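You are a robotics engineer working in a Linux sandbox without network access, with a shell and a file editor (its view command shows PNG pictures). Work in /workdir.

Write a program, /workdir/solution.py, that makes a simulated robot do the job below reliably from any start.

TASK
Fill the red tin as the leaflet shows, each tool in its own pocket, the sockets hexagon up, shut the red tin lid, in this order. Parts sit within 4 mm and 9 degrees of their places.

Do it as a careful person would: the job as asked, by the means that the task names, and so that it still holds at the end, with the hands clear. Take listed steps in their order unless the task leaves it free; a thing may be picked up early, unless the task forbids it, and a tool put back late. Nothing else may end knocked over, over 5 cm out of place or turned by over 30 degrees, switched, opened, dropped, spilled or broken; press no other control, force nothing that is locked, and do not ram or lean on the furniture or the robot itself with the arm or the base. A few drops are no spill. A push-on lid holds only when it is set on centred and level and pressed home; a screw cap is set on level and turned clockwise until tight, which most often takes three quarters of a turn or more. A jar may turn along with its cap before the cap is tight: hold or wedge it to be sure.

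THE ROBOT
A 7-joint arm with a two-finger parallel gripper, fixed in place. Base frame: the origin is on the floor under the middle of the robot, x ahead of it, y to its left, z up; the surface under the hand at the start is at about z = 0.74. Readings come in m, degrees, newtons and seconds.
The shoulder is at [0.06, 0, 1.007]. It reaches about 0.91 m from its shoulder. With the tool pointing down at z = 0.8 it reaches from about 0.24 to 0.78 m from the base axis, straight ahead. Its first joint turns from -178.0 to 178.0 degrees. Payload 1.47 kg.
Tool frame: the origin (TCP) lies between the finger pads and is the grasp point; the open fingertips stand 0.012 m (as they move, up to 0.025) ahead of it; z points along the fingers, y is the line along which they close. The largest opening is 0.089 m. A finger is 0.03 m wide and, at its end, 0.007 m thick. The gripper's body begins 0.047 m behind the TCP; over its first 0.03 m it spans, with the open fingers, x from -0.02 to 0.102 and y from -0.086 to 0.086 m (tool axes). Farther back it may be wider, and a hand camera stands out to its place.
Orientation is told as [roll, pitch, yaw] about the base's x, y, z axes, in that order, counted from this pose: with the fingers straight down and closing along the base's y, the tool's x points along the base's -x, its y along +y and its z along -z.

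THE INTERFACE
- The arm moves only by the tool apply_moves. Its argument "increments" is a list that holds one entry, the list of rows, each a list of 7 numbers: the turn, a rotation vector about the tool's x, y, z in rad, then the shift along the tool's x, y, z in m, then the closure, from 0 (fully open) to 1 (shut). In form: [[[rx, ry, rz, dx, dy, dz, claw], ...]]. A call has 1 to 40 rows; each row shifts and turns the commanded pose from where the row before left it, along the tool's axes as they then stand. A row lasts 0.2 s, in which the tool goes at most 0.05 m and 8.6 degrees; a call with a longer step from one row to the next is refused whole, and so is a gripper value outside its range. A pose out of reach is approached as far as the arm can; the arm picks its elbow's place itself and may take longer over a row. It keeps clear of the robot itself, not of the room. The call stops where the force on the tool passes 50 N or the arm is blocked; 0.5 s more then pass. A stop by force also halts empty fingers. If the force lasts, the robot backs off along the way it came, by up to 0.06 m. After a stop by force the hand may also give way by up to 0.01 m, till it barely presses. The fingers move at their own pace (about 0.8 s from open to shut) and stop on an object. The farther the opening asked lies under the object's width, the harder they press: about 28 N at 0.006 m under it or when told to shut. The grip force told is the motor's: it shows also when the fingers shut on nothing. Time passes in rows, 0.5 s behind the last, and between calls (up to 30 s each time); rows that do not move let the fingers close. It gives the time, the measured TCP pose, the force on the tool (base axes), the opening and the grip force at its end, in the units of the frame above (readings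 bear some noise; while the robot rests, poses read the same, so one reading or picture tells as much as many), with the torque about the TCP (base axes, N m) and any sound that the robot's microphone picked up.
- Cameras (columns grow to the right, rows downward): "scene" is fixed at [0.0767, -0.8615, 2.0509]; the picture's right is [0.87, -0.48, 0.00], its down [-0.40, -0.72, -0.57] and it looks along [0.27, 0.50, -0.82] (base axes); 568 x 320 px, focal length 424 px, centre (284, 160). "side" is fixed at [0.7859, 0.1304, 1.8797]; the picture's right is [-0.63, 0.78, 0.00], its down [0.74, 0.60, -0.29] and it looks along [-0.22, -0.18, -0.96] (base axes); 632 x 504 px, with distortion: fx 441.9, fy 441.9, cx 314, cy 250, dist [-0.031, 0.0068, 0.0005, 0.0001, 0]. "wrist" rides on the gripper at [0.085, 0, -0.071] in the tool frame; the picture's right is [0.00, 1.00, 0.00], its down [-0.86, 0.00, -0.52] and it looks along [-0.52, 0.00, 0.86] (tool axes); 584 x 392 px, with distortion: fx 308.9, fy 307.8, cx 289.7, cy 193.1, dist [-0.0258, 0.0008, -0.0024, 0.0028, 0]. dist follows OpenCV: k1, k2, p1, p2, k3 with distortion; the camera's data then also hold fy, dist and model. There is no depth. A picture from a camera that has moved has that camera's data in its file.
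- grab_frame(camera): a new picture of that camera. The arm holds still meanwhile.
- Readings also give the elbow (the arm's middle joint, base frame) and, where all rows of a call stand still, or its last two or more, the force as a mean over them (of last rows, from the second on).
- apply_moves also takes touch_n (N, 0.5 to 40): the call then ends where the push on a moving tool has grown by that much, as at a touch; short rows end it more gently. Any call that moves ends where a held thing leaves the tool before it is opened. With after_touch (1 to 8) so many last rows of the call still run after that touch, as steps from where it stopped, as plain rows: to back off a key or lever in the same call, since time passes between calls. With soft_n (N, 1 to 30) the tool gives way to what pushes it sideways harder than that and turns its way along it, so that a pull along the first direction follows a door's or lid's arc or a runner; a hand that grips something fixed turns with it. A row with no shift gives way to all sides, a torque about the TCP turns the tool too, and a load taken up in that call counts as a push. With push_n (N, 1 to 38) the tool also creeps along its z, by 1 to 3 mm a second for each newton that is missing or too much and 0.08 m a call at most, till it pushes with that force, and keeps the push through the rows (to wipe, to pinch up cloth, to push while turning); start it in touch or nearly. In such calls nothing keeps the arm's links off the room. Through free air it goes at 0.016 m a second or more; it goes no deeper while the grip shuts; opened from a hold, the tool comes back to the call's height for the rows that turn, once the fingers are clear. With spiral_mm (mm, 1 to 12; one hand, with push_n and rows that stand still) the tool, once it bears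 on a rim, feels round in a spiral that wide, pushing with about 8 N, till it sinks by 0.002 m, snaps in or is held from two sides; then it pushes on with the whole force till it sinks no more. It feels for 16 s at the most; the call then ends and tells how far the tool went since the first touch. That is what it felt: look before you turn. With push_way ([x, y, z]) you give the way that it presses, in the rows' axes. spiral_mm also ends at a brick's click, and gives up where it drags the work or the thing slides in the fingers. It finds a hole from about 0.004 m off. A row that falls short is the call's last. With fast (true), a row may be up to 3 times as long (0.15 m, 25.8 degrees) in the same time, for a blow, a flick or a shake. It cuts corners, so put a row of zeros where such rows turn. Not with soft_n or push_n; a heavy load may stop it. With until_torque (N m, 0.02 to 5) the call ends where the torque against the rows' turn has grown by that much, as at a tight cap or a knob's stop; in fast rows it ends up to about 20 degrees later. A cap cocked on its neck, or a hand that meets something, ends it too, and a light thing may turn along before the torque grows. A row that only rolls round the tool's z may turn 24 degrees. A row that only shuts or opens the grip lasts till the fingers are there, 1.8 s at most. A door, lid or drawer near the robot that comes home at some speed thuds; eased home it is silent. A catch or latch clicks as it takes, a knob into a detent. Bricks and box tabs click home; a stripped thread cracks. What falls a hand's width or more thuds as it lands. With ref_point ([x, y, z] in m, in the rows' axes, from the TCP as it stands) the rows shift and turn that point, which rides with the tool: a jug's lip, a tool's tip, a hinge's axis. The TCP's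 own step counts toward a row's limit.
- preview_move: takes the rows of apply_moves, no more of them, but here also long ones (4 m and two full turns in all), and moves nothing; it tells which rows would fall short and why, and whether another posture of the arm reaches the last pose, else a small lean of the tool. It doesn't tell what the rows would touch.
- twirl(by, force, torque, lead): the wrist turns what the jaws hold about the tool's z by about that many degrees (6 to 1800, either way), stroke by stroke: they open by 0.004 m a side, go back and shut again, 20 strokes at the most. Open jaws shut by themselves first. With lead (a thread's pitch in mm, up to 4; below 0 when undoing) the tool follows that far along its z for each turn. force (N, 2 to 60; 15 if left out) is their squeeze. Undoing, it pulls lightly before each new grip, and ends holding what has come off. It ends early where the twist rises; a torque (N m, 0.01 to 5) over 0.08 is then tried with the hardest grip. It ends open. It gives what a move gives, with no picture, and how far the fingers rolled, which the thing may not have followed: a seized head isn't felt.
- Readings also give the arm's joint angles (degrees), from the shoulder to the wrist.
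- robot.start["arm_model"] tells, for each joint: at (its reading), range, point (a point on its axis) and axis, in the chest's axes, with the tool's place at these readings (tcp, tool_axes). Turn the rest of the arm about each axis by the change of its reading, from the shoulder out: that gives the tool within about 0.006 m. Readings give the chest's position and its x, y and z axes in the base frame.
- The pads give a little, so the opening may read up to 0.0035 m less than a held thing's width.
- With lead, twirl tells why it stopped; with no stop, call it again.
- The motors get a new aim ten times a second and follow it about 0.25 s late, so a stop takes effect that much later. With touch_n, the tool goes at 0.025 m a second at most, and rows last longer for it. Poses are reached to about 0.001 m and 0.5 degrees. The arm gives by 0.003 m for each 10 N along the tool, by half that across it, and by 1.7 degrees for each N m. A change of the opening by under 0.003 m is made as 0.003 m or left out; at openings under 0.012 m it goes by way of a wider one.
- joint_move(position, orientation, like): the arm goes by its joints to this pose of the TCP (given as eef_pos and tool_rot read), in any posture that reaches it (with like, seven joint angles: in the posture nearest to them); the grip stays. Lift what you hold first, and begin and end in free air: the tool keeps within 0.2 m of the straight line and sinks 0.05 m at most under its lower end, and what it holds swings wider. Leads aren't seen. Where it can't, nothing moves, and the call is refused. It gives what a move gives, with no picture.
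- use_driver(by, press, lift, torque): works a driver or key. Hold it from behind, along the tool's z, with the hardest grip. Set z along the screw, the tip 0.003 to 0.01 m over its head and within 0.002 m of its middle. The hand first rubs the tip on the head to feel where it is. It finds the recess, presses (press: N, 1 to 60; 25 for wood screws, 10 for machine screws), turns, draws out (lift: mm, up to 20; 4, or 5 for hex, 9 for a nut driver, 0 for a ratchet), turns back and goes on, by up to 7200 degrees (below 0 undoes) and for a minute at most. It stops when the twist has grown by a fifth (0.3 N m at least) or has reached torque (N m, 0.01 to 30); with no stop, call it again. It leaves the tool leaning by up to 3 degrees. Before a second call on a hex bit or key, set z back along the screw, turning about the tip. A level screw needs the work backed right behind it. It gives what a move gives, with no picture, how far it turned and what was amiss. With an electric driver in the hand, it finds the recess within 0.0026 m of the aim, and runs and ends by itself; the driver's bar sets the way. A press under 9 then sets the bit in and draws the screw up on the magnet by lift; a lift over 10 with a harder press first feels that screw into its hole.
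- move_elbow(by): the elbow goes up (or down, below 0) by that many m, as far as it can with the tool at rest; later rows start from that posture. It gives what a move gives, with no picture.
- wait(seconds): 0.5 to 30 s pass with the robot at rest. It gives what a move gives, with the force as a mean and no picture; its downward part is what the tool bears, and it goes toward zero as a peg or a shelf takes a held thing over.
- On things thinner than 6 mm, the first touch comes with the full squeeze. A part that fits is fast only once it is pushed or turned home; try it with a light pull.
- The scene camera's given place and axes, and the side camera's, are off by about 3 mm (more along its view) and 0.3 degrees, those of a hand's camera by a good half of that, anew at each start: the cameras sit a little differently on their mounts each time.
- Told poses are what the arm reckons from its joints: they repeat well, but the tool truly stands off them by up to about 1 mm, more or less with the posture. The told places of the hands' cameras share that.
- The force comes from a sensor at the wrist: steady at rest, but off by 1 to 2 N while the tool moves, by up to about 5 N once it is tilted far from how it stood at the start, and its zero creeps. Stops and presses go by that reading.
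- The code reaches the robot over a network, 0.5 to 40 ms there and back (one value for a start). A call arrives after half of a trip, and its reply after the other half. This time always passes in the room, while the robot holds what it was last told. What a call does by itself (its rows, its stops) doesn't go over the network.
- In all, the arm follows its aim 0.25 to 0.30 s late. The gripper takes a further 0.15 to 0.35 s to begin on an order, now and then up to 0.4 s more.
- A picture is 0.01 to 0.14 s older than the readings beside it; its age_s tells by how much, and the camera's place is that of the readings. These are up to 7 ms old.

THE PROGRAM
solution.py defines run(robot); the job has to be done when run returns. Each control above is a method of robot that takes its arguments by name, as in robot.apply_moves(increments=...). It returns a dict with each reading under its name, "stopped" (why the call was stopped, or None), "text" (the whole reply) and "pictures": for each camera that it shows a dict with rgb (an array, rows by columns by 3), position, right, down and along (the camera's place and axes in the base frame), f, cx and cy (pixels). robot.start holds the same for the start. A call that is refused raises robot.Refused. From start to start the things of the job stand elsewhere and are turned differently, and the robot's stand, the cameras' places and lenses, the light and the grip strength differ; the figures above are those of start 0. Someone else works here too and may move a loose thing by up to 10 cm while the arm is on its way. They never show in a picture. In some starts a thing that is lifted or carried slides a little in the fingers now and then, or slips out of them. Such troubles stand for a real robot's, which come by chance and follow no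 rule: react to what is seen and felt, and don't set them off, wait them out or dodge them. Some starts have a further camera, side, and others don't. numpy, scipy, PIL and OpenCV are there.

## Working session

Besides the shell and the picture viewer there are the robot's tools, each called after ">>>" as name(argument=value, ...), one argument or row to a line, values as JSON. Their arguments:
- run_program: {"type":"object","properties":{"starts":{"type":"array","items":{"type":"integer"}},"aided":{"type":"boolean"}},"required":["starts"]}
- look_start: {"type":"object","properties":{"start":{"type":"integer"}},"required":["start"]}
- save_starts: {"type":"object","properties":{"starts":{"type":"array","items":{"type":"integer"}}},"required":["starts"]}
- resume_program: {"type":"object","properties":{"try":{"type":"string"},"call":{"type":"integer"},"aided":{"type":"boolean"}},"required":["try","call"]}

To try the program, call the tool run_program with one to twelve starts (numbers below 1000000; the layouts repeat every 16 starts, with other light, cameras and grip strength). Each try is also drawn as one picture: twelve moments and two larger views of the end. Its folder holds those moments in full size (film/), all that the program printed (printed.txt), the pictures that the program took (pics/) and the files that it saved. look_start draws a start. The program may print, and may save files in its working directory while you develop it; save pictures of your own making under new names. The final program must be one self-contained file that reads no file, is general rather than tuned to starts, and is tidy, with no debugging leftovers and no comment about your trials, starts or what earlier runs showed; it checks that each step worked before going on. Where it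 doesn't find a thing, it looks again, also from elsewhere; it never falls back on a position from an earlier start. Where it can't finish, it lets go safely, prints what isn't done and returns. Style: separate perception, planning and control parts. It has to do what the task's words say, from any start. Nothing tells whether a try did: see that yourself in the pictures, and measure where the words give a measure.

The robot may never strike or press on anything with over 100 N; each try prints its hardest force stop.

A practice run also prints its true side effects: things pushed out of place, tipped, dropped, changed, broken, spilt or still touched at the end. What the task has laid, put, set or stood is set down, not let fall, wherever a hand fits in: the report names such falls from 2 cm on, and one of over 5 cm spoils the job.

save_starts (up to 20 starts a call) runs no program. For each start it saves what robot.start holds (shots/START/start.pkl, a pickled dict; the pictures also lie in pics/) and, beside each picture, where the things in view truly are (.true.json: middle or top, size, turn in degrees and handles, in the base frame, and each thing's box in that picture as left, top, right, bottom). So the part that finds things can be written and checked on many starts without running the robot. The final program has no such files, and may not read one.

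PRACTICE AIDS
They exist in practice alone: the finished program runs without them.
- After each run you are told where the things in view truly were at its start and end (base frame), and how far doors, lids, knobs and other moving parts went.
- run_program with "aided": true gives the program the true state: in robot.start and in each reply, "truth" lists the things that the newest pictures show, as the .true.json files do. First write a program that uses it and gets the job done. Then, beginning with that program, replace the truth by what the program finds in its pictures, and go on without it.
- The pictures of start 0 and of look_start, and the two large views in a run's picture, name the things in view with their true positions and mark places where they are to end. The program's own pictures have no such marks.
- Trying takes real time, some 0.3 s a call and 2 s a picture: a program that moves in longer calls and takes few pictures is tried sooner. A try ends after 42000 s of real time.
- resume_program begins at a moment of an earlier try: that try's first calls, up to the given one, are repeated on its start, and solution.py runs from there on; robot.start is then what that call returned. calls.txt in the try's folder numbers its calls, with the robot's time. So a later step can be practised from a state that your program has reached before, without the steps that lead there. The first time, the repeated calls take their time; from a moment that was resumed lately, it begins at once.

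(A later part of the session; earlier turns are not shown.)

```bash
cd /workdir && cat src/p_planning.py src/r_arm.py
```

```text
# ======================================================================================
# Planning: reach, clearance, grips and routes
# ======================================================================================

SHOULDER = np.array([0.06, 0.0, 1.007])
UPPER_ARM, FOREARM = np.array([0.0525, 0.293]), np.array([0.0775, 0.3425])     # offset, length
WRIST_OFFSET, WRIST_LENGTH, LONGEST_SPAN = 0.076, 0.247, 0.640
TRAVEL_W = 26 * MM          # hand and load travel above this level, over all that stands on the board
PICK_ROOM, RELEASE_ROOM = 12 * MM, 4 * MM      # how much wider than a part the fingers open
APPROACH = 32 * MM


def posture(tools, spare=0.0):
    """For each tool pose: the joint angles with the elbow up, the wrist's place, and whether the arm gets there.

    `spare` keeps that many degrees more from the postures in which the arm would swing its elbow aside.
    """
    p, R = np.array([t.p for t in tools]), np.array([t.R for t in tools])
    x, z = R[..., 0], R[..., 2]
    hub = p - WRIST_LENGTH * z - SHOULDER
    upper, fore, forearm = np.linalg.norm(UPPER_ARM), np.linalg.norm(FOREARM), unit(hub)
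    for _ in range(6):
        side = unit(forearm - dot(forearm, z)[:, None] * z)
        wrist = hub - WRIST_OFFSET * side
        span, bearing = np.linalg.norm(wrist, axis=1), np.arctan2(wrist[:, 1], wrist[:, 0])
        lean = np.arccos(wrist[:, 2] / span)
        shoulder = lean - np.arccos(np.clip((upper ** 2 + span ** 2 - fore ** 2) / (2 * upper * span), -1, 1))
        slope = lean + np.arccos(np.clip((fore ** 2 + span ** 2 - upper ** 2) / (2 * fore * span), -1, 1))
        shoulder, slope = shoulder - np.arctan2(*UPPER_ARM), slope + np.arctan2(*FOREARM)
        forearm = np.column_stack([np.sin(slope) * np.cos(bearing), np.sin(slope) * np.sin(bearing), np.cos(slope)])
    across, bend = level_normal(wrist), unit(np.cross(forearm, z))
    joints = np.degrees(np.column_stack([
        bearing, shoulder, 0 * span, slope - shoulder,
        np.arctan2(dot(np.cross(across, bend), forearm), dot(across, bend)),
        np.arccos(dot(forearm, z)), np.arctan2(dot(np.cross(side, x), z), dot(side, x))]))
    reached = ((span < LONGEST_SPAN) & (joints[:, 3] < 160 - spare) & (np.abs(joints[:, 4]) < 110 - spare)
               & (joints[:, 5] > 14 + spare) & (np.abs(joints[:, 6]) < 150))
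    return joints, wrist + SHOULDER, reached


def yaw_within_limits(tool):
    """The tool's angles, with the yaw counted so that moving between two of them spares the last joint's stop."""
    yaw, pitch, roll = angles_of(tool.R)
    bearing = np.degrees(np.arctan2(tool.p[1], tool.p[0] - SHOULDER[0]))
    return np.array([bearing + (yaw - bearing) % 360, pitch, roll])


def between(start, end, step, degrees=7.0):
    """Poses on the way from start to end, the end included."""
    first, last = yaw_within_limits(start), yaw_within_limits(end)
    count = int(np.ceil(max(np.linalg.norm(end.p - start.p) / step, np.abs(last - first).sum() / degrees, 1)))
    return [Pose(start.p + share * (end.p - start.p), attitude(*(first + share * (last - first))))
            for share in np.arange(1, count + 1) / count]


def hand_balls(opening):
    """Balls (x, y, z, radius) in the tool's frame that make up the hand."""
    tip, gap = fingertip_reach(opening) / MM, opening / 2 / MM
    finger = [(x, y, 0, 0) for x in np.linspace(-15, 15, 7) for y in (0, 7)]
    finger += [(x, 3.5, back, 3.7) for x in np.linspace(-11.5, 11.5, 5) for back in (4, 9)]
    finger += [(x, 6.5, back, 7) for x in (-8.5, 0, 8.5) for back in (17, 27)]
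    finger += [(x, y, back, r) for x in (-6, 6) for y, back, r in ((12, 41, 13), (26, 61, 16))]
    balls = [(x, side * (gap + y), tip - back, r) for x, y, back, r in finger for side in (-1, 1)]
    balls += [(0, side * y, z, r) for side in (-1, 1) for y, z, r in ((gap / 2 + 30, -65, 22), (20, -100, 38))]
    balls += [(0, 0, -140, 42), (0, 0, -190, 42), (0, 0, -240, 48)]
    balls += [(91, 0, -81, 29), (62, 0, -118, 16)]
    return np.array(balls) * MM


def load_balls(held):
    """Balls in the tool's frame around a held part, whose pose is given in that frame."""
    balls = []
    for solid in part_solids(held):
        length, radius = solid.half[:2]
        inset = max(length - radius / 2, 0)
        for along in np.linspace(-inset, inset, int(length / 0.008) + 2):
            balls.append([*solid.frame.point((along, 0, 0)), radius])
    return np.array(balls)


class Scene:
    """What the hand has to keep clear of."""

    def __init__(self, tin, parts=(), fittings=(), lid_angle=LID_OPEN):
        self.tin = tin
        (u0, u1, v0, v1), (u, v) = TROUGH, TIN_HALF
        self.floors = [Solid.between(tin, (-1, -1, TABLE_W - 0.1), (1, 1, TABLE_W)), board_solid(tin),
                       Solid.between(tin, (-u, -v, BOARD_W), (u, v, TROUGH_W))]
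        self.floors += [Solid.between(tin, (a, c, BOARD_W), (b, d, 0))
                        for a, b, c, d in ((-u, u0, -v, v), (u1, u, -v, v), (-u, u, -v, v0), (-u, u, v1, v))]
        self.floors += [Solid.between(tin, (a, c, BOARD_W), (b, d, RIM_W)) for a, b, c, d in (
            (-u, 2 * MM - u, -v, v), (u - 2 * MM, u, -v, v), (-u, u, -v, 2 * MM - v), (-u, u, v - 2 * MM, v))]
        self.lid = lid_solid(tin, lid_angle)
        self.floors.append(Solid.between(tin, (u - 2 * MM, -v, BOARD_W), (u + 0.02, v, RIM_W + 1.5 * MM)))     # the hinge
        lid_face = Solid.between(lid_frame(tin, lid_angle), (-LID_LENGTH - 0.012, -v - 0.004, -2 * MM), (-0.015, v + 0.004, 0.026))
        self.tall = [lid_face, leaflet_solid(tin).grown(8 * MM),
                     Solid.between(tin, (-1, WALL_V, -1), (1, 1, 1)), Solid.between(tin, (WALL_U, -1, -1), (1, 1, 1))]
        self.things = [solid.grown(1.5 * MM) for solid in [s for part in parts for s in part_solids(part)] + list(fittings)]

    @staticmethod
    def gap(solids, tools, balls):
        """The least distance between the solids and the balls carried through these tool poses."""
        centres = np.concatenate([tool.point(balls[:, :3]) for tool in tools])
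        radii = np.tile(balls[:, 3], len(tools))
        low, high, least = (centres - radii[:, None]).min(0), (centres + radii[:, None]).max(0), 0.02
        for solid in solids:
            extent = np.abs(solid.frame.R) @ solid.half + least
            if np.all(solid.frame.p - extent < high) and np.all(solid.frame.p + extent > low):
                least = min(least, (solid.distance(centres) - radii).min())
        return least

    def room(self, tools, opening):
        """The hand's distance from things in these poses; negative if it touches them or a floor."""
        balls = hand_balls(opening)
        if self.gap(self.floors, tools, balls) < 0.3 * MM:
            return -1.0
        return min(self.gap(self.things, tools, balls), 3 * self.gap(self.tall, tools, balls))

    def passable(self, tools, balls):
        _, wrists, reached = posture(tools)
        wrist_balls = np.column_stack([wrists, np.full(len(wrists), 0.06)])
        return (reached.all() and self.gap(self.tall, tools, balls) > 3 * MM
                and self.gap(self.tall + self.things, [Pose(np.zeros(3), np.eye(3))], wrist_balls) > 0)

    def route(self, start, goal, opening, held=None):
        """Waypoints from start to goal: up, across as low as is safe, and down. None if there is no way."""
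        balls = hand_balls(opening) if held is None else np.vstack([hand_balls(opening), load_balls(held)])
        turning = [start] + between(start, Pose(goal.p, goal.R), step=1.0, degrees=15)
        hang = max(-(balls[:, :3] @ tool.R[2] - balls[:, 3]).min() for tool in turning)
        lowest = self.tin.p[2] + TRAVEL_W + hang
        v_start, v_goal = self.tin.local([start.p, goal.p])[:, 1]

        def front(v, attitude_of):
            return Pose(self.tin.point((-0.05, np.clip(v, -0.3, 0.3), 0)), attitude_of.R)

        middle = (v_start + v_goal) / 2
        detours = ([], [front(middle, turning[len(turning) // 2])],
                   [front(v_start, start), front(v_goal, goal)],
                   [front(v_start, start), front(middle, start), front(middle, goal), front(v_goal, goal)])
        for level, detour in product(lowest + np.array([0, 0.02, 0.05, 0.09, 0.13]), detours):
            ends = [Pose(np.r_[t.p[:2], max(t.p[2], level)], t.R) for t in (start, goal)]
            height = max(level, min(start.p[2], goal.p[2]))
            stops = [ends[0]] + [Pose(np.r_[t.p[:2], height], t.R) for t in detour] + [ends[1]]
            way = [tool for a, b in zip(stops, stops[1:]) for tool in between(a, b, 0.015, 10)]
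            rises = between(start, ends[0], 0.02)[1:] + between(goal, ends[1], 0.02)
            if self.passable(way[1:] + rises, balls):
                return stops + [goal]
        return None

    def lookout(self, target, direction, distance, near):
        """A tool pose close to `near` whose camera sees the target from about that direction, or None."""
        for lean in (1.0, 0.5, 0.0):
            way = unit(lean * direction + (1 - lean) * UP)
            camera = target + distance * way
            if self.lid.met_by(target, way[None])[0]:
                continue
            options = [attitude(yaw, pitch) for yaw in range(0, 360, 15) for pitch in (0, 10, 20, 30, 40)]
            tools = [Pose(camera - R @ CAMERA_MOUNT, R) for R in options]
            sights = np.array([-way @ R for R in options])
            off_centre = angle_between(sights, unit(CAMERA_LOOKS + (0.08, 0, 0)))
            swing = np.array([np.abs(yaw_within_limits(t) - yaw_within_limits(near)).sum() for t in tools])
            usable = posture(tools, spare=14)[2] & (off_centre < 24)
            for index in sorted(np.flatnonzero(usable), key=lambda i: off_centre[i] + swing[i] / 5):
                if self.room([tools[index]], FULL_OPENING) > 8 * MM:
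                    return tools[index]
        return None

    def free_spots(self, near):
        """Bare places on the table or the board, the nearest first."""
        spots = plane_grid(self.tin, (-0.22, 0.2), (-0.5, 0.5), 0.03).reshape(-1, 3)
        local = self.tin.local(spots)
        around = np.array([floor_level(local[:, :2] + shift) for shift in product((-0.03, 0.03), repeat=2)])
        spots = spots + np.outer(around[0], UP)
        bare = np.min([solid.distance(spots) for solid in self.things + self.tall + [tin_solid(self.tin)]], axis=0) > 0.045
        handy = np.abs(np.linalg.norm(spots[:, :2] - SHOULDER[:2], axis=1) - 0.5) < 0.13
        spots = spots[bare & handy & (np.ptp(around, axis=0) == 0)]
        return spots[np.argsort(np.linalg.norm(spots - near, axis=1))]


def hold(kind, slant, along, beyond):
    """The tool's pose in a part's frame.

    `slant` is 0 for fingers that come along the axis from its upper end and +-90 from the side. The middle
    of the fingertips lies at `along` on the axis and `beyond` past it.
    """
    sin, cos = np.sin(np.radians(slant)), np.cos(np.radians(slant))
    axes = np.column_stack([(sin, 0, cos), (0, 1, 0), (-cos, 0, sin)])
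    return Pose(np.array([along, 0, np.sign(slant) * beyond]) - fingertip_reach(kind.grip_width) * axes[:, 2], axes)


def end_holds(kind):
    """From above on a standing part, the pads' corners staying above the foam when it is seated."""
    foam = kind.sink - kind.half_length
    return [hold(kind, slant, foam + above * MM + PAD_HALF * abs(np.sin(np.radians(slant))), 0)
            for slant in (0, -6, 6, -12, 12, -18, 18) for above in (3, 5)]


def side_holds(kind):
    """From above on a lying part, at several depths."""
    return [hold(kind, side * (90 + lean), kind.grip_at, depth * MM - PAD_HALF * abs(np.sin(np.radians(lean))))
            for depth in (5, 3.5, 2.2) for lean in (0, -6, 6, -12, 12) for side in (-1, 1)
            if depth * MM - PAD_HALF * abs(np.sin(np.radians(lean))) > 1.5 * MM]


def corner_holds(kind):
    """Askew, so that the pads clear the floor both when the part lies and when it stands."""
    return [hold(kind, slant, 2 * MM - kind.half_length + PAD_HALF * abs(np.sin(np.radians(slant))),
                 kind.radius - 1.5 * MM - PAD_HALF * np.cos(np.radians(slant))) for slant in (-30, 30, -60, 60)]


@dataclass(frozen=True)
class Transfer:
    """Where the tool takes a part, and where it leaves it."""
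    pick: Pose
    place: Pose
    goal: Pose
    cost: float


def tool_options(scene, pose, grip, opening, steepest, spins):
    """The workable tool poses for one hold, spun about the part's axis, each with its cost."""
    tools = [pose @ Pose(np.zeros(3), turn((1, 0, 0), spin)) @ grip for spin in spins]
    tools = [tool for tool in tools if angle_between(tool.z, -UP) < steepest]
    options = []
    for tool in tools:
        way = [tool, tool.moved(-tool.z * APPROACH / 2), tool.moved(-tool.z * APPROACH), tool.moved(UP * 0.05)]
        joints, _, reached = posture(way)
        room = scene.room(way[:3], opening) if reached.all() else -1
        if room > 0:
            strain = max(abs(joints[0, 6]) - 110, 0) / 10
            options.append((tool, angle_between(tool.z, -UP) / 3 + max(12 - room / MM, 0) + strain))
    return options


def best_transfer(scene, part, holds, goal, steepest=35):
    """The best way to bring a part to a goal pose with one of these holds, or None."""
    kind, best = part.kind, None

    def spins(pose):
        if abs(pose.x[2]) > 0.8:
            return np.arange(0, 360, 15) + angles_of(scene.tin.R @ FINGERS_DOWN)[0]
        return np.add.outer([0, 180], [0] if kind.head else [0, -5, 5, -10, 10, -15, 15]).ravel()

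    for rank, grip in enumerate(holds):
        picks = tool_options(scene, part.pose, grip, kind.grip_width + PICK_ROOM, steepest, spins(part.pose))
        if not picks:
            continue
        for drop in (0,) if kind.upright else (0, 3 * MM, 5 * MM, 7 * MM):
            places = tool_options(scene, goal.moved(UP * drop), grip, kind.grip_width + RELEASE_ROOM, steepest, spins(goal))
            if places:
                break
        for (pick, pick_cost), (place, place_cost) in product(picks, places):
            yaw, _, roll = np.abs(yaw_within_limits(pick) - yaw_within_limits(place))
            cost = rank / 5 + drop / MM + pick_cost + place_cost + yaw / (3 if kind.family == "bit" else 60) + roll / 3
            if best is None or cost < best.cost:
                best = Transfer(pick, place, goal, cost)
    return best


# ======================================================================================
# Control: the arm
# ======================================================================================

class Setback(Exception):
    """A step did not work; the job looks again and goes on from what it finds."""


class Arm:
    """Moves the tool through poses in the base frame and keeps track of the commanded pose."""

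    def __init__(self, robot):
        self.robot, self.reading = robot, robot.start
        self.aim, self.claw = self.pose, 1 - self.opening / FULL_OPENING
        self.mount = np.zeros(6)

    @property
    def pose(self):
        roll, pitch, yaw = self.reading["tool_rot"]
        return Pose(np.array(self.reading["eef_pos"], float), attitude(yaw, pitch, roll))

    @property
    def opening(self):
        return self.reading["gripper_width"]

    def look(self):
        return View(self.robot.grab_frame(camera="wrist")["pictures"]["wrist"], self.opening, self.mount)

    def send(self, poses, **options):
        """Run through the poses, one a row. False if the robot stopped on the way."""
        rows, last = [], self.aim
        for pose in poses:
            step, last = last.inverse() @ pose, pose
            rows.append([*Rotation.from_matrix(step.R).as_rotvec().tolist(), *step.p.tolist(), float(self.claw)])
        for first in range(0, len(rows), 40):
            self.reading = self.robot.apply_moves(increments=[rows[first:first + 40]], **options)
            if self.reading["stopped"]:
                self.aim = self.pose
                return False
        off = last.inverse() @ self.pose
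        if np.linalg.norm(off.p) > 3 * MM or Rotation.from_matrix(off.R).magnitude() > np.radians(1.2):
            self.aim = self.pose
        elif np.linalg.norm(last.p - self.aim.p) > 2 * MM:
            self.aim = last.moved((self.pose.p - last.p) / 2)
        else:
            self.aim = last
        return np.linalg.norm(off.p) < 6 * MM

    def travel(self, waypoints, step=0.035):
        """Go through free air, pausing at each corner so that it is not cut."""
        poses, last = [], self.aim
        for point in waypoints:
            leg = between(last, point, step)
            if np.linalg.norm(point.p - last.p) > 0.2 * MM or not np.allclose(point.R, last.R, atol=1e-3):
                poses += leg + [point]
            last = point
        if not self.send(poses + [last]):
            raise Setback(f"the arm fell short of its way ({self.reading['stopped'] or 'out of reach'})")

    def shift(self, by, step=0.012):
        self.travel([self.aim.moved(by)], step)

    def feel(self, target, force=3.0, step=3 * MM):
        """Move straight to a pose until something is touched. Returns how much of the way was left."""
        start, way = self.aim, unit(target.p - self.aim.p)
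        if self.send(between(start, target, step), touch_n=force):
            return 0.0
        return max((target.p - self.pose.p) @ way, 0.0)

    def set_opening(self, opening):
        self.claw = float(np.clip(1 - opening / FULL_OPENING, 0, 1))
        self.send([self.aim])

    def unwind(self, tool):
        """Go to a pose in free air by the joints, into the plain posture with the elbow up."""
        yaw, pitch, roll = angles_of(tool.R)
        self.reading = self.robot.joint_move(position=tool.p.tolist(), orientation=[roll, pitch, yaw],
                                             like=posture([tool])[0][0].tolist())
        self.aim = self.pose if self.reading["stopped"] else tool

    @property
    def swivel(self):
        """How far the elbow has swung aside."""
        return abs(self.reading["joint angles"][2])

    def raise_elbow(self):
        self.reading = self.robot.move_elbow(by=0.2)
        self.aim = self.pose
```

```bash
cd /workdir && for f in dev/lib.py dev/exp1.py dev/exp2.py dev/exp3.py dev/t_det.py dev/t_rim.py dev/t_prof.py dev/t_zoom.py dev/t_fg.py dev/mont.py; do echo "## $f"; cat $f; done; ls runs/014_start44 | head -50; ls runs/014_start44 | wc -l; df -h /workdir | tail -1
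```

```text
## dev/lib.py
import glob,pickle,os,sys,time
src=''.join(open(f).read() for f in sorted(glob.glob('/workdir/src/[a-y]_*.py')))
open('/tmp/sol_lib.py','w').write(src)
sys.path.insert(0,'/tmp')
from sol_lib import *
import sol_lib as S
np.set_printoptions(precision=2,suppress=True,linewidth=170)
def pic(f): return pickle.load(open(f,'rb'))
def view(f,mount=np.zeros(6)):
    p=pic(f); return View(p,p['width'],mount)
NUM={'twenty-two':22,'nineteen':19,'seventeen':17,'fifteen':15,'fourteen':14,'thirteen':13,'twelve':12,'eleven':11,'ten':10}
def kind_of(name):
    w=name.split()
    if 'leaflet' in name: return None
    if 'socket' in name: return next(k for k in SOCKETS if k.size==NUM[w[0]])
    if w[-1]=='bit': return next(k for k in BITS if k.colour==w[0])
    if w[-1]=='ratchet': return RATCHETS[w[0]=='small']
    if w[-1]=='extension': return EXTENSIONS[w[0]=='short']
def short(k): return k.name.replace(' ','')[:9]
def cal(d):
    m,p,R=pickle.load(open(d+'/cal.pickle','rb')); return m,Pose(p,R)
def tool_of(p):
    r,pi,y=p['tool_rot']; return Pose(np.array(p['eef_pos']),attitude(y,pi,r))
def truth_parts(p,fresh=False):
    out={}
    for n,t in p['truth'].items():
        k=kind_of(n)
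        if k is None or (fresh and t['seen']!=p['n']): continue
        y=np.radians(t['yaw']); c=np.array(t['centre'],float)
        if k.upright: a=np.radians(t['tilt']); ax=np.cos(a)*UP+np.sin(a)*np.array([np.sin(y),-np.cos(y),0])
        else: ax=np.array([np.cos(y),np.sin(y),0])*(-1 if k.family=='extension' else 1)
        if k.head: c[2]-=0.0065 if k is RATCHETS[0] else 0.0075
        out[k]=Part(k,Pose.along(c,ax))
    return out
## dev/exp1.py
import pickle,sys
NUM={'twenty-two':22,'nineteen':19,'seventeen':17,'fifteen':15,'fourteen':14,'thirteen':13,'twelve':12,'eleven':11,'ten':10}
def kind_of(name):
    w=name.split()
    if 'leaflet' in name: return None
    if 'socket' in name: return next(k for k in SOCKETS if k.size==NUM[w[0]])
    if w[-1]=='bit': return next(k for k in BITS if k.colour==w[0])
    if w[-1]=='ratchet': return RATCHETS[w[0]=='small']
    if w[-1]=='extension': return EXTENSIONS[w[0]=='short']
LOG=open('log.txt','w')
class Spy:
    """Passes calls to the robot, logs them and keeps the truth."""
    def __init__(s,robot):
        s.r=robot; s.start=robot.start; s.Refused=robot.Refused; s.truth={}; s.n=0; s.last=robot.start; s.tag=''; s.take(robot.start); s.calls=0
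    def take(s,d):
        for t in d.get('truth') or []: s.truth[t['name']]=dict(t,seen=s.n)
    def __getattr__(s,name):
        def call(**kw):
            d=getattr(s.r,name)(**kw); s.calls+=1
            if name=='grab_frame':
                s.n+=1; s.take(d); p=dict(d['pictures'][kw['camera']]); p.update(truth=dict(s.truth),n=s.n,width=s.last['gripper_width'],eef_pos=s.last['eef_pos'],tool_rot=s.last['tool_rot'],call=s.calls)
                pickle.dump(p,open(f'{s.n:03d}_{s.tag}.pkl','wb')); print(s.calls,'pic',s.n,s.tag,file=LOG)
            else:
                s.last=d
                extra={k:v for k,v in d.items() if k not in ('stopped','text','time','eef_pos','tool_rot','contact_force','wrist_torque','gripper_width','grip_force','joint angles','elbow','chest position','chest axes','truth','pictures','arm_model') and not k.startswith('joints allow')}
                print(s.calls,name[:5],len(kw.get('increments',[[]])[0]),{k:v for k,v in kw.items() if k not in('increments','position','orientation','like')} or '','t',d['time'],d['eef_pos'],d['tool_rot'],'F',d['contact_force'],'T',d['wrist_torque'],'w',d['gripper_width'],d['grip_force'],np.round(d['joint angles']).astype(int).tolist(),(d['stopped'] or '')[:90],extra or '',file=LOG)
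            LOG.flush()
            return d
        return call
def say(*a):
    print('##',*a,file=LOG); LOG.flush()
## dev/exp2.py
def run(robot):
    np.set_printoptions(precision=1,suppress=True)
    spy=Spy(robot); arm=Arm(spy)
    R=attitude(180,20); arm.unwind(Pose(np.array([0.52,0,1.12]),R)); arm.set_opening(FULL_OPENING)
    spy.tag='over'; tin=find_tin(arm.look())
    views=[]; spy.tag='cal'
    for cam,pitch,yaw in [((0.0,0,0.22),15,180),((-0.015,-0.14,0.18),0,90),((-0.015,-0.02,0.18),0,90),((-0.015,0.04,0.18),0,270),((-0.015,0.16,0.18),0,270)]:
        R=tin.R@attitude(yaw,pitch); goal=Pose(tin.point(cam)-R@CAMERA_MOUNT,R)
        way=Scene(tin).route(arm.aim,goal,FULL_OPENING)
        if way is None: say('no cal route',cam); continue
        arm.travel(way); views.append(arm.look())
    arm.mount,tin,mis=calibrate(views,tin)
    pickle.dump((arm.mount,tin.p,tin.R),open('cal.pickle','wb'))
    fit=[Solid.between(tin,(0.125,0.17,BOARD_W),(0.149,0.35,BOARD_W+0.012))]+[Solid.between(tin,(u-0.004,v-0.013,BOARD_W),(u+0.004,v+0.013,BOARD_W+0.015)) for u,v in ((-.047,-.2),(-.045,-.252),(-.05,-.295),(.04,-.295),(-.031,-.337),(.012,-.337))]
    def known():
        out={}
        for n,t in spy.truth.items():
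            k=kind_of(n)
            if k is None: continue
            y=np.radians(t['yaw'])
            if k.upright: ax=UP if t['tilt']<45 else np.array([np.sin(y),-np.cos(y),0])
            else: ax=np.array([np.cos(y),np.sin(y),0])*(-1 if k.family=='extension' else 1)
            c=np.array(t['centre'],float)
            if k.head: c[2]-=0.0065 if k is RATCHETS[0] else 0.0075
            out[k]=(Part(k,Pose.along(c,ax)),t)
        return out
    def scene(but=None): return Scene(tin,[p for k,(p,t) in known().items() if k is not but],fit)
    def go(goal,opening,held=None,sc=None):
        if held is None and arm.swivel>25:
            if arm.swivel<70: arm.raise_elbow()
            if arm.swivel>35:
                home=Pose(np.array([0.52,0,1.12]),attitude(180,20))
                arm.travel(scene().route(arm.aim,home,opening)); arm.unwind(home)
        way=(sc or scene()).route(arm.aim,goal,opening,held)
        if way is None: raise Setback('no route')
        arm.travel(way)
    def peek(target,d,dist):
        t=scene().lookout(target,d,dist,arm.aim)
        if t is None: say('no lookout',target,d); return
        go(t,FULL_OPENING); return arm.look()
    spy.tag='survey'
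    for u,v in ((0.13,0.45),(0.13,0.25),(-0.1,0.4),(-0.1,0.2),(-0.1,0),(-0.1,-0.2),(-0.1,-0.4),(0.05,-0.3)):
        peek(tin.point((u,v,TABLE_W)),UP,0.3)
    for k in LEAFLET_ORDER:
      nm=k.name.replace(' ','')[:9]
      for attempt in range(2):
        try:
            if k not in known(): say(nm,'unknown'); break
            part,t=known()[k]
            if arm.opening<0.08: arm.set_opening(FULL_OPENING)
            spy.tag=nm+'_look'; side=part.pose.y
            odd=t['tilt']>(10 if k.upright else 8)
            angs=(0,180) if not odd and k.upright else (0,180,90,270)
            for a in angs:
                lean=45 if a%180 else 22
                peek(part.pose.p+UP*0.01*part.standing,np.cos(np.radians(lean))*UP+np.sin(np.radians(lean))*(turn(UP,a)@side),0.21 if k.half_length>0.05 else 0.17)
            part,t=known()[k]
            if odd or t['tilt']>10: say(nm,'skip',t['centre'],t['yaw'],t['tilt']); break
            holds=end_holds(k) if k.upright else side_holds(k)
            tr=best_transfer(scene(k),part,holds,tin@k.seat)
            if tr is None: say(nm,'no transfer'); break
            o=k.grip_width+PICK_ROOM; arm.claw=1-o/FULL_OPENING
            go(tr.pick.moved(-tr.pick.z*APPROACH),FULL_OPENING,sc=scene(k))
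            spy.tag=nm+'_hover'; arm.look()
            p2=known()[k][0]; d=p2.pose.p-part.pose.p
            if np.linalg.norm(d)>0.003: say(nm,'MOVED',d*1e3); continue
            left=arm.feel(tr.pick,3,4*MM)
            arm.set_opening(0); w=arm.opening
            held=Part(k,arm.pose.inverse()@part.pose)
            spy.tag=nm+'_grip'; arm.look()
            arm.shift(UP*0.03)
            go(tr.place.moved(UP*(k.sink+0.008)),w,held,scene(k))
            spy.tag=nm+'_seat'; v=arm.look(); t2=relocate_tin(v,tin,range(15))
            now=arm.pose.local(known()[k][0].pose.p); slid=(now-held.pose.p)*1e3
            tq=arm.reading['wrist_torque']
            dx=tr.place.x*((tr.pick.inverse()@part.pose).p[0]-held.pose.p[0])
            tgt=tr.place.moved(t2.point(k.seat.p)-tin.point(k.seat.p)+dx)
            arm.travel([tgt.moved(UP*(k.sink+0.003))],0.012)
            l2=arm.feel(tgt.moved(-UP*0.002),3,2.5*MM)
            if l2>0.008 and k.upright:
                c=arm.aim; got=0
                for i in range(1,20):
                    a=i*2.4; r=0.0005*np.sqrt(i); o=np.array([r*np.cos(a),r*np.sin(a),0])
                    arm.travel([tgt.moved(o+UP*(k.sink+0.003))],0.012)
                    l3=arm.feel(tgt.moved(o-UP*0.002),3,2.5*MM)
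                    if l3<0.008: got=i; break
                say('  search',got,np.array([r*np.cos(a),r*np.sin(a)])*1e3)
            arm.set_opening(w+RELEASE_ROOM); arm.shift(UP*0.035)
            spy.tag=nm+'_done'; arm.look(); t=known()[k][1]
            print('##',nm,'pick',np.round(angles_of(tr.pick.R)),'place',np.round(angles_of(tr.place.R)),'left %.1f w %.1f'%(left*1e3,w*1e3),'slid',slid,'tin',(t2.p-tin.p)*1e3,'left %.1f'%(l2*1e3),'end',tin.local(t['centre'])*1e3-k.seat.p*1e3,t['yaw'],t['tilt'],tq if not k.upright else '','J3',arm.reading['joint angles'][2],file=LOG)
            break
        except Setback as e:
            say(nm,'SETBACK',e,'w',arm.opening,'at',arm.pose.p*1e3,'call',spy.calls)
            spy.tag=nm+'_lost'; arm.look()
            if arm.opening>0.004 and arm.claw==1 and 'left' not in str(e): return
            arm.set_opening(0.04); arm.shift(UP*0.06); arm.look(); say('   now',known()[k][1]['centre'],known()[k][1]['tilt'])
## dev/exp3.py
def run(robot):
    np.set_printoptions(precision=1,suppress=True,linewidth=200)
    arm=Arm(robot)
    T=Pose(np.array([0.5,-0.25,0.86]),attitude(90))
    arm.unwind(T.moved(UP*0.15)); arm.travel([T])
    def e(): return ' '.join('%.1f'%v for v in (arm.pose.p-arm.aim.p)*1e3)
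    def rest(n=1): arm.send([arm.aim]*n)
    out=[e()]
    for i in range(6): rest(); out.append(e())
    print('hold',' | '.join(out))
    rng=np.random.default_rng(0)
    for size in (0.3,0.6,1.2,3):
        for n in (1,6):
            out=[]
            for i in range(5):
                a=rng.uniform(0,6.3); d=np.array([np.cos(a),np.sin(a),0])*size*MM; s=arm.aim
                arm.send([s.moved(d*(k+1)/n) for k in range(n)]); x=e(); rest(3); out.append(x+' > '+e())
            print(size,n,' | '.join(out))
    for step in (4,2,1,0.5):
        for rep in range(2):
            arm.shift(rng.normal(size=3)*0.01); out=[e()]
            for i in range(5):
                arm.feel(-UP*0.004,3,step*MM); out.append(e())
            arm.shift(UP*0.02)
            print('down',step,' | '.join(out))
    T=Pose(np.array([0.41,-0.21,0.9]),attitude(120,40)); arm.travel([T]); arm.travel([Pose(T.p,attitude(90))]); print(arm.reading['joint angles'])
    r=robot.move_elbow(by=0.3); print(r['joint angles'],r['eef_pos'],r['time'],arm.reading['time'],r['stopped'])
    r=robot.move_elbow(by=0.3); print(r['joint angles'],r['eef_pos'],r['time'],r['text'][:200])
## dev/t_det.py
from lib import *
def report(found,truth,tin,verbose=False):
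    used=set(); lines=[]; errs=[]
    for k,t in truth.items():
        c=[m for m in found if np.linalg.norm((m.part.pose.p-t.pose.p)[:2])<0.012 and m.part.kind.family==k.family and (k.upright or m.part.kind is k) and m.part.standing==t.standing]
        if not c:
            if k.family!='bit' or not t.standing: lines.append(f'   MISS {k.name} {tin.local(t.pose.p)*1e3} {t.standing}')
            continue
        m=c[0]; used.add(m); e=(m.part.pose.p-t.pose.p)*1e3; a=angle_between(m.part.pose.x,t.pose.x)
        if k.family=='socket': a=min(a,180-a)
        errs.append(m.quality)
        if verbose or np.abs(e).max()>2.5 or a>6 or m.quality<0.62: lines.append(f'   {k.name} as {m.part.kind.name} e{e} ang {a:.0f} q{m.quality:.2f} n{m.views:.1f} s{m.score:.0f}')
    for m in found:
        if m not in used: lines.append(f'   FALSE {m.part.kind.name} st={m.part.standing} {tin.local(m.part.pose.p)*1e3} q{m.quality:.2f} n{m.views:.1f} s{m.score:.0f}')
    return lines
if __name__=='__main__':
  for d in sys.argv[1:]:
    m,tin=cal(d); fs=sorted(glob.glob(d+'/*_survey.pkl')+glob.glob(d+'/*_cal.pkl'))
    t0=time.time(); vs=[view(f,m) for f in fs]; wood=wood_tone(vs,tin); ev=[Evidence(v,tin,wood) for v in vs]; t1=time.time()
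    fit=find_fittings(ev,tin); found=find_parts(ev,tin,WORK_AREA,LEAFLET_ORDER,[],fit)
    print(d,len(fit),'fittings',len(found),'found; %.1f + %.1f s'%(t1-t0,time.time()-t1))
    print('\n'.join(report(found,truth_parts(pic(fs[-1])),tin)))
## dev/t_rim.py
from lib import *
res={'look':[],'hover':[],'grip':[]}; rng=np.random.default_rng(0)
for d in sorted(glob.glob('runs/01[234]*')):
    m,tin=cal(d); line=[]
    for k in SOCKETS:
        ds=[]
        for tag in res:
          for f in sorted(glob.glob(f'{d}/*{short(k)}_{tag}.pkl')):
            p=pic(f); tp=truth_parts(p,True)
            if k not in tp or tp[k].pose.x[2]<0.99: continue
            v=view(f,m); top=tp[k].pose.p+UP*.015; top[2]=tin.p[2]+floor_level(tin.local(top))+0.03
            if v.at(v.free,top+circle(8)*k.radius).mean()<0.5: continue
            r=fit_rim([v],Rim(top+np.r_[rng.normal(size=2)*.0005,0],UP,k.radius+rng.normal()*.0005),.0008,grow=.0008)
            res[tag].append([*(r.centre-top)[:2]*1e3,(r.radius-k.radius)*2e3,r.contrast,k.size,tin.p[2]])
            if tag!='grip': ds.append((r.radius-k.radius)*2e3)
        line.append(np.median(ds) if ds else np.nan)
    print(d[-2:],np.array(line))
for t,r in res.items():
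    r=np.array(r); print(t,len(r),'mean',r[:,:4].mean(0),'sd',r[:,:4].std(0),'pct d',np.percentile(r[:,2],[1,5,50,95,99]),'c',np.percentile(r[:,3],[0,2,10]))
## dev/t_prof.py
from lib import *
rho=np.arange(3,17.5,0.1)*MM; data=[]
for d in sorted(glob.glob('runs/01[234]*')):
    m,tin=cal(d)
    for k in SOCKETS:
        for tag in ('look','hover','grip'):
          for f in sorted(glob.glob(f'{d}/*{short(k)}_{tag}.pkl')):
            p=pic(f); tp=truth_parts(p,True)
            if k not in tp or tp[k].pose.x[2]<0.99: continue
            v=view(f,m); top=tp[k].pose.p+UP*.015; top[2]=tin.p[2]+floor_level(tin.local(top))+0.03
            if v.at(v.free,top+circle(8)*k.radius).mean()<0.5: continue
            r=fit_rim([v],Rim(top,UP,k.radius-0.0002),.0006)
            to=v.camera.p-top; az=np.degrees(np.arctan2(to[1],to[0]))
            pts=r.centre+(circle(48)@turn(UP,az).T)[:,None]*rho[:,None]
            data.append(dict(run=d[-2:],size=k.size,R=k.radius,tag=tag,rgb=v.at(v.rgb,pts),free=v.at(v.free,pts),px=np.linalg.norm(to)/309,lean=angle_between(to,UP)))
pickle.dump((rho,data),open('/tmp/prof.pkl','wb'))
for k in SOCKETS[::-1]:
    P=np.array([x['rgb'].mean(2).mean(0)/x['rgb'].mean(2).mean(0).max() for x in data if x['size']==k.size and x['tag']!='grip']).mean(0)
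    g=np.gradient(P); i=g.argmin(); j=g[:i].argmax(); print(k.size,'R %.2f'%(k.radius*1e3),'fall %.1f rise %.1f peak %.1f'%(rho[i]*1e3,rho[j]*1e3,rho[j+P[j:i].argmax()]*1e3),np.round(P[i-40:i+15:4],2))
## dev/t_zoom.py
from lib import *
rows=[]
def strip(pat,L,W,step,n=4):
    row=[]
    for f in sorted(glob.glob(pat))[-n:]:
        m,tin=cal(os.path.dirname(f)); v=view(f,m); nm=os.path.basename(f).split('_')[1]
        part=[p for k,p in truth_parts(pic(f)).items() if short(k)==nm][0]
        x=part.pose.x; d=v.camera.p-part.pose.p; y=unit(np.cross(d,x)); fr=Pose(part.pose.p,np.column_stack([y,x,np.cross(y,x)]))
        g=plane_grid(fr,(-W,W),(-L,L),step)
        im=cv2.remap(v.rgb,v.project(g).astype(np.float32),None,cv2.INTER_CUBIC)[...,::-1]*1.4
        im=np.clip(im,0,255).astype(np.uint8).copy()
        for t in np.arange(-L,L,0.005): cv2.line(im,(int((t+L)/step),0),(int((t+L)/step),6),(0,255,255),1)
        row.append(im)
    r=np.hstack(row); rows.append(cv2.copyMakeBorder(r,0,2,0,max(1800-r.shape[1],0),0)[:,:1800])
strip('runs/014_start51/*19mmsocke_look*',.025,.018,.000125)
strip('runs/014_start49/*11mmsocke_look*',.025,.014,.000125)
strip('runs/014_start45/*bluebit_look*',.025,.008,.000125)
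strip('runs/014_start46/*shortexte_look*',.045,.013,.0002)
strip('runs/014_start46/*smallratc_look*',.085,.022,.0002,2)
strip('runs/014_start46/*largeratc_look*',.1,.025,.000225,2)
cv2.imwrite('view/m.png',np.vstack(rows))
## dev/t_fg.py
from lib import *
out=[]
for f in sys.argv[1:]:
    f=sorted(glob.glob('runs/'+f))[0]; d=os.path.dirname(f)
    m,tin=cal(d); v=view(f,m)
    wood=wood_tone([view(g,m) for g in glob.glob(d+'/01[01]*')],tin)
    M=Evidence(v,tin,wood).maps
    im=np.dstack([M[...,ANY],M[...,BRIGHT]+M[...,WOODEN]*.5,M[...,BRIGHT]])*215+40*M[...,KNOWN:]
    out.append(np.hstack([v.rgb[...,::-1]*1.2,im])[:290])
out=[np.hstack(out[i:i+2]) for i in range(0,len(out),2)]
cv2.imwrite('view/m.png',cv2.resize(np.clip(np.vstack(out),0,255).astype(np.uint8),None,fx=.85,fy=.85,interpolation=cv2.INTER_AREA))
## dev/mont.py
import sys,pickle,cv2,numpy as np
# usage: mont.py out scale cols rot files...
out,sc,cols,rot=sys.argv[1],float(sys.argv[2]),int(sys.argv[3]),int(sys.argv[4])
ims=[]
for f in sys.argv[5:]:
    im=pickle.load(open(f,'rb'))['rgb'][...,::-1] if f.endswith('pkl') else cv2.imread(f)
    if rot: im=im[::-1,::-1]
    im=cv2.resize(np.ascontiguousarray(im),None,fx=sc,fy=sc,interpolation=cv2.INTER_CUBIC)
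    cv2.putText(im,f.split('/')[-1],(5,18),0,0.6,(0,255,255),2)
    ims.append(im)
h=max(i.shape[0] for i in ims);w=max(i.shape[1] for i in ims)
ims=[cv2.copyMakeBorder(i,0,h-i.shape[0],0,w-i.shape[1],0) for i in ims]
while len(ims)%cols: ims.append(ims[0]*0)
cv2.imwrite(out,np.vstack([np.hstack(ims[i:i+cols]) for i in range(0,len(ims),cols)]))
001_over.pkl
002_cal.pkl
003_cal.pkl
004_cal.pkl
005_cal.pkl
006_cal.pkl
007_survey.pkl
008_survey.pkl
009_survey.pkl
010_survey.pkl
011_survey.pkl
012_survey.pkl
013_survey.pkl
014_survey.pkl
015_22mmsocke_look.pkl
016_22mmsocke_look.pkl
017_22mmsocke_hover.pkl
018_22mmsocke_grip.pkl
019_22mmsocke_seat.pkl
020_22mmsocke_done.pkl
021_19mmsocke_look.pkl
022_19mmsocke_look.pkl
023_19mmsocke_look.pkl
024_19mmsocke_look.pkl
025_17mmsocke_look.pkl
026_17mmsocke_look.pkl
027_17mmsocke_hover.pkl
028_17mmsocke_grip.pkl
029_17mmsocke_seat.pkl
030_17mmsocke_done.pkl
031_15mmsocke_look.pkl
032_15mmsocke_look.pkl
033_15mmsocke_hover.pkl
034_15mmsocke_grip.pkl
035_15mmsocke_seat.pkl
036_15mmsocke_done.pkl
037_14mmsocke_look.pkl
038_14mmsocke_look.pkl
039_14mmsocke_hover.pkl
040_14mmsocke_grip.pkl
041_14mmsocke_seat.pkl
042_14mmsocke_done.pkl
043_13mmsocke_look.pkl
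044_13mmsocke_look.pkl
045_13mmsocke_hover.pkl
046_13mmsocke_grip.pkl
047_13mmsocke_lost.pkl
048_13mmsocke_lost.pkl
049_13mmsocke_look.pkl
050_13mmsocke_look.pkl
144
/dev/vda        252G  3.6G   78G   5% /
```

View /workdir/start0/pics/000_side.png

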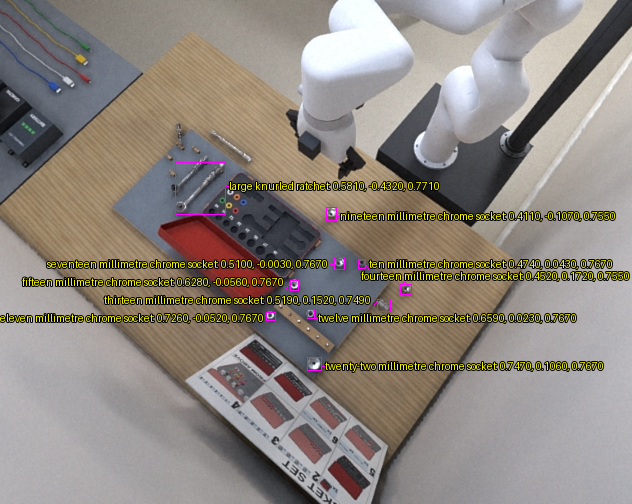

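```bash
cd /workdir && python3 dev/t_zoom.py && (time python3 dev/t_det.py runs/014_*)
```

```text
runs/014_start44 10 fittings 16 found; 4.1 + 8.2 s
   19 mm socket as 19 mm socket e[-3.28  1.27 -4.85] ang 25 q0.83 n2.0 s444
   green bit as red bit e[-1.09  0.51 -0.85] ang 0 q0.62 n3.7 s12
   blue bit as red bit e[-0.58  0.61 -0.85] ang 0 q0.55 n4.5 s10
   large ratchet as large ratchet e[-0.65  1.34 -2.69] ang 1 q0.74 n2.2 s1463
   small ratchet as small ratchet e[ 0.35  0.88 -3.47] ang 1 q0.71 n2.0 s678
   long extension as long extension e[-1.21  0.56 -5.01] ang 3 q0.82 n2.0 s991
runs/014_start45 10 fittings 16 found; 4.6 + 8.3 s
   10 mm socket as 12 mm socket e[ 0.07  1.51 -1.52] ang 0 q0.62 n2.3 s111
   large ratchet as large ratchet e[ 0.1   1.22 -3.33] ang 1 q0.81 n2.4 s1957
   small ratchet as small ratchet e[ 0.81  0.94 -4.58] ang 0 q0.75 n2.1 s833
   long extension as long extension e[ 0.13  0.74 -5.98] ang 2 q0.85 n2.0 s1072
   short extension as short extension e[ 1.21  1.36 -1.12] ang 8 q0.76 n2.0 s444
runs/014_start46 10 fittings 17 found; 4.5 + 8.6 s
   blue bit as red bit e[ 0.13 -0.11 -1.42] ang 0 q0.62 n4.5 s15
   large ratchet as large ratchet e[-0.52  0.45 -3.57] ang 2 q0.76 n2.4 s1641
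   small ratchet as small ratchet e[ 0.33  0.02 -3.31] ang 1 q0.72 n2.2 s816
   long extension as long extension e[-0.69 -0.33 -4.41] ang 1 q0.84 n2.1 s1110
   short extension as short extension e[ 0.14  0.48 -2.27] ang 165 q0.67 n2.4 s375
runs/014_start47 10 fittings 17 found; 4.4 + 8.2 s
   long extension as long extension e[-0.52  0.9  -3.01] ang 1 q0.84 n2.0 s1071
runs/014_start48 12 fittings 17 found; 4.5 + 8.3 s
   blue bit as red bit e[-0.39  0.18  0.23] ang 0 q0.57 n3.9 s10
   short extension as short extension e[ 0.06  0.82 -0.11] ang 11 q0.71 n2.4 s458
runs/014_start49 12 fittings 17 found; 4.4 + 8.8 s
   blue bit as red bit e[0.01 0.21 0.32] ang 0 q0.61 n4.5 s14
   short extension as short extension e[-0.5   5.24  1.21] ang 13 q0.54 n2.1 s159
runs/014_start50 10 fittings 17 found; 4.6 + 9.0 s
   10 mm socket as 12 mm socket e[-0.09 -0.32 -0.12] ang 0 q0.56 n1.5 s52
   yellow bit as red bit e[-0.15  0.13 -0.12] ang 0 q0.60 n6.5 s20
   orange bit as red bit e[-0.02  0.37 -0.12] ang 0 q0.56 n7.0 s16
   large ratchet as large ratchet e[-0.25  0.76 -3.2 ] ang 1 q0.77 n2.5 s1806
   small ratchet as small ratchet e[ 0.05  0.09 -3.34] ang 1 q0.74 n2.1 s799
   long extension as long extension e[-0.4  -0.35 -3.33] ang 2 q0.84 n2.2 s1177
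runs/014_start51 10 fittings 17 found; 4.6 + 8.7 s
   10 mm socket as 12 mm socket e[ 0.49 -0.08 -0.02] ang 0 q0.61 n2.2 s106
   long extension as long extension e[-0.16  0.27 -3.41] ang 3 q0.86 n2.0 s1124
   short extension as short extension e[1.24 1.21 0.79] ang 11 q0.75 n2.2 s463
real	1m44.131s
user	1m44.034s
sys	0m1.413s
```

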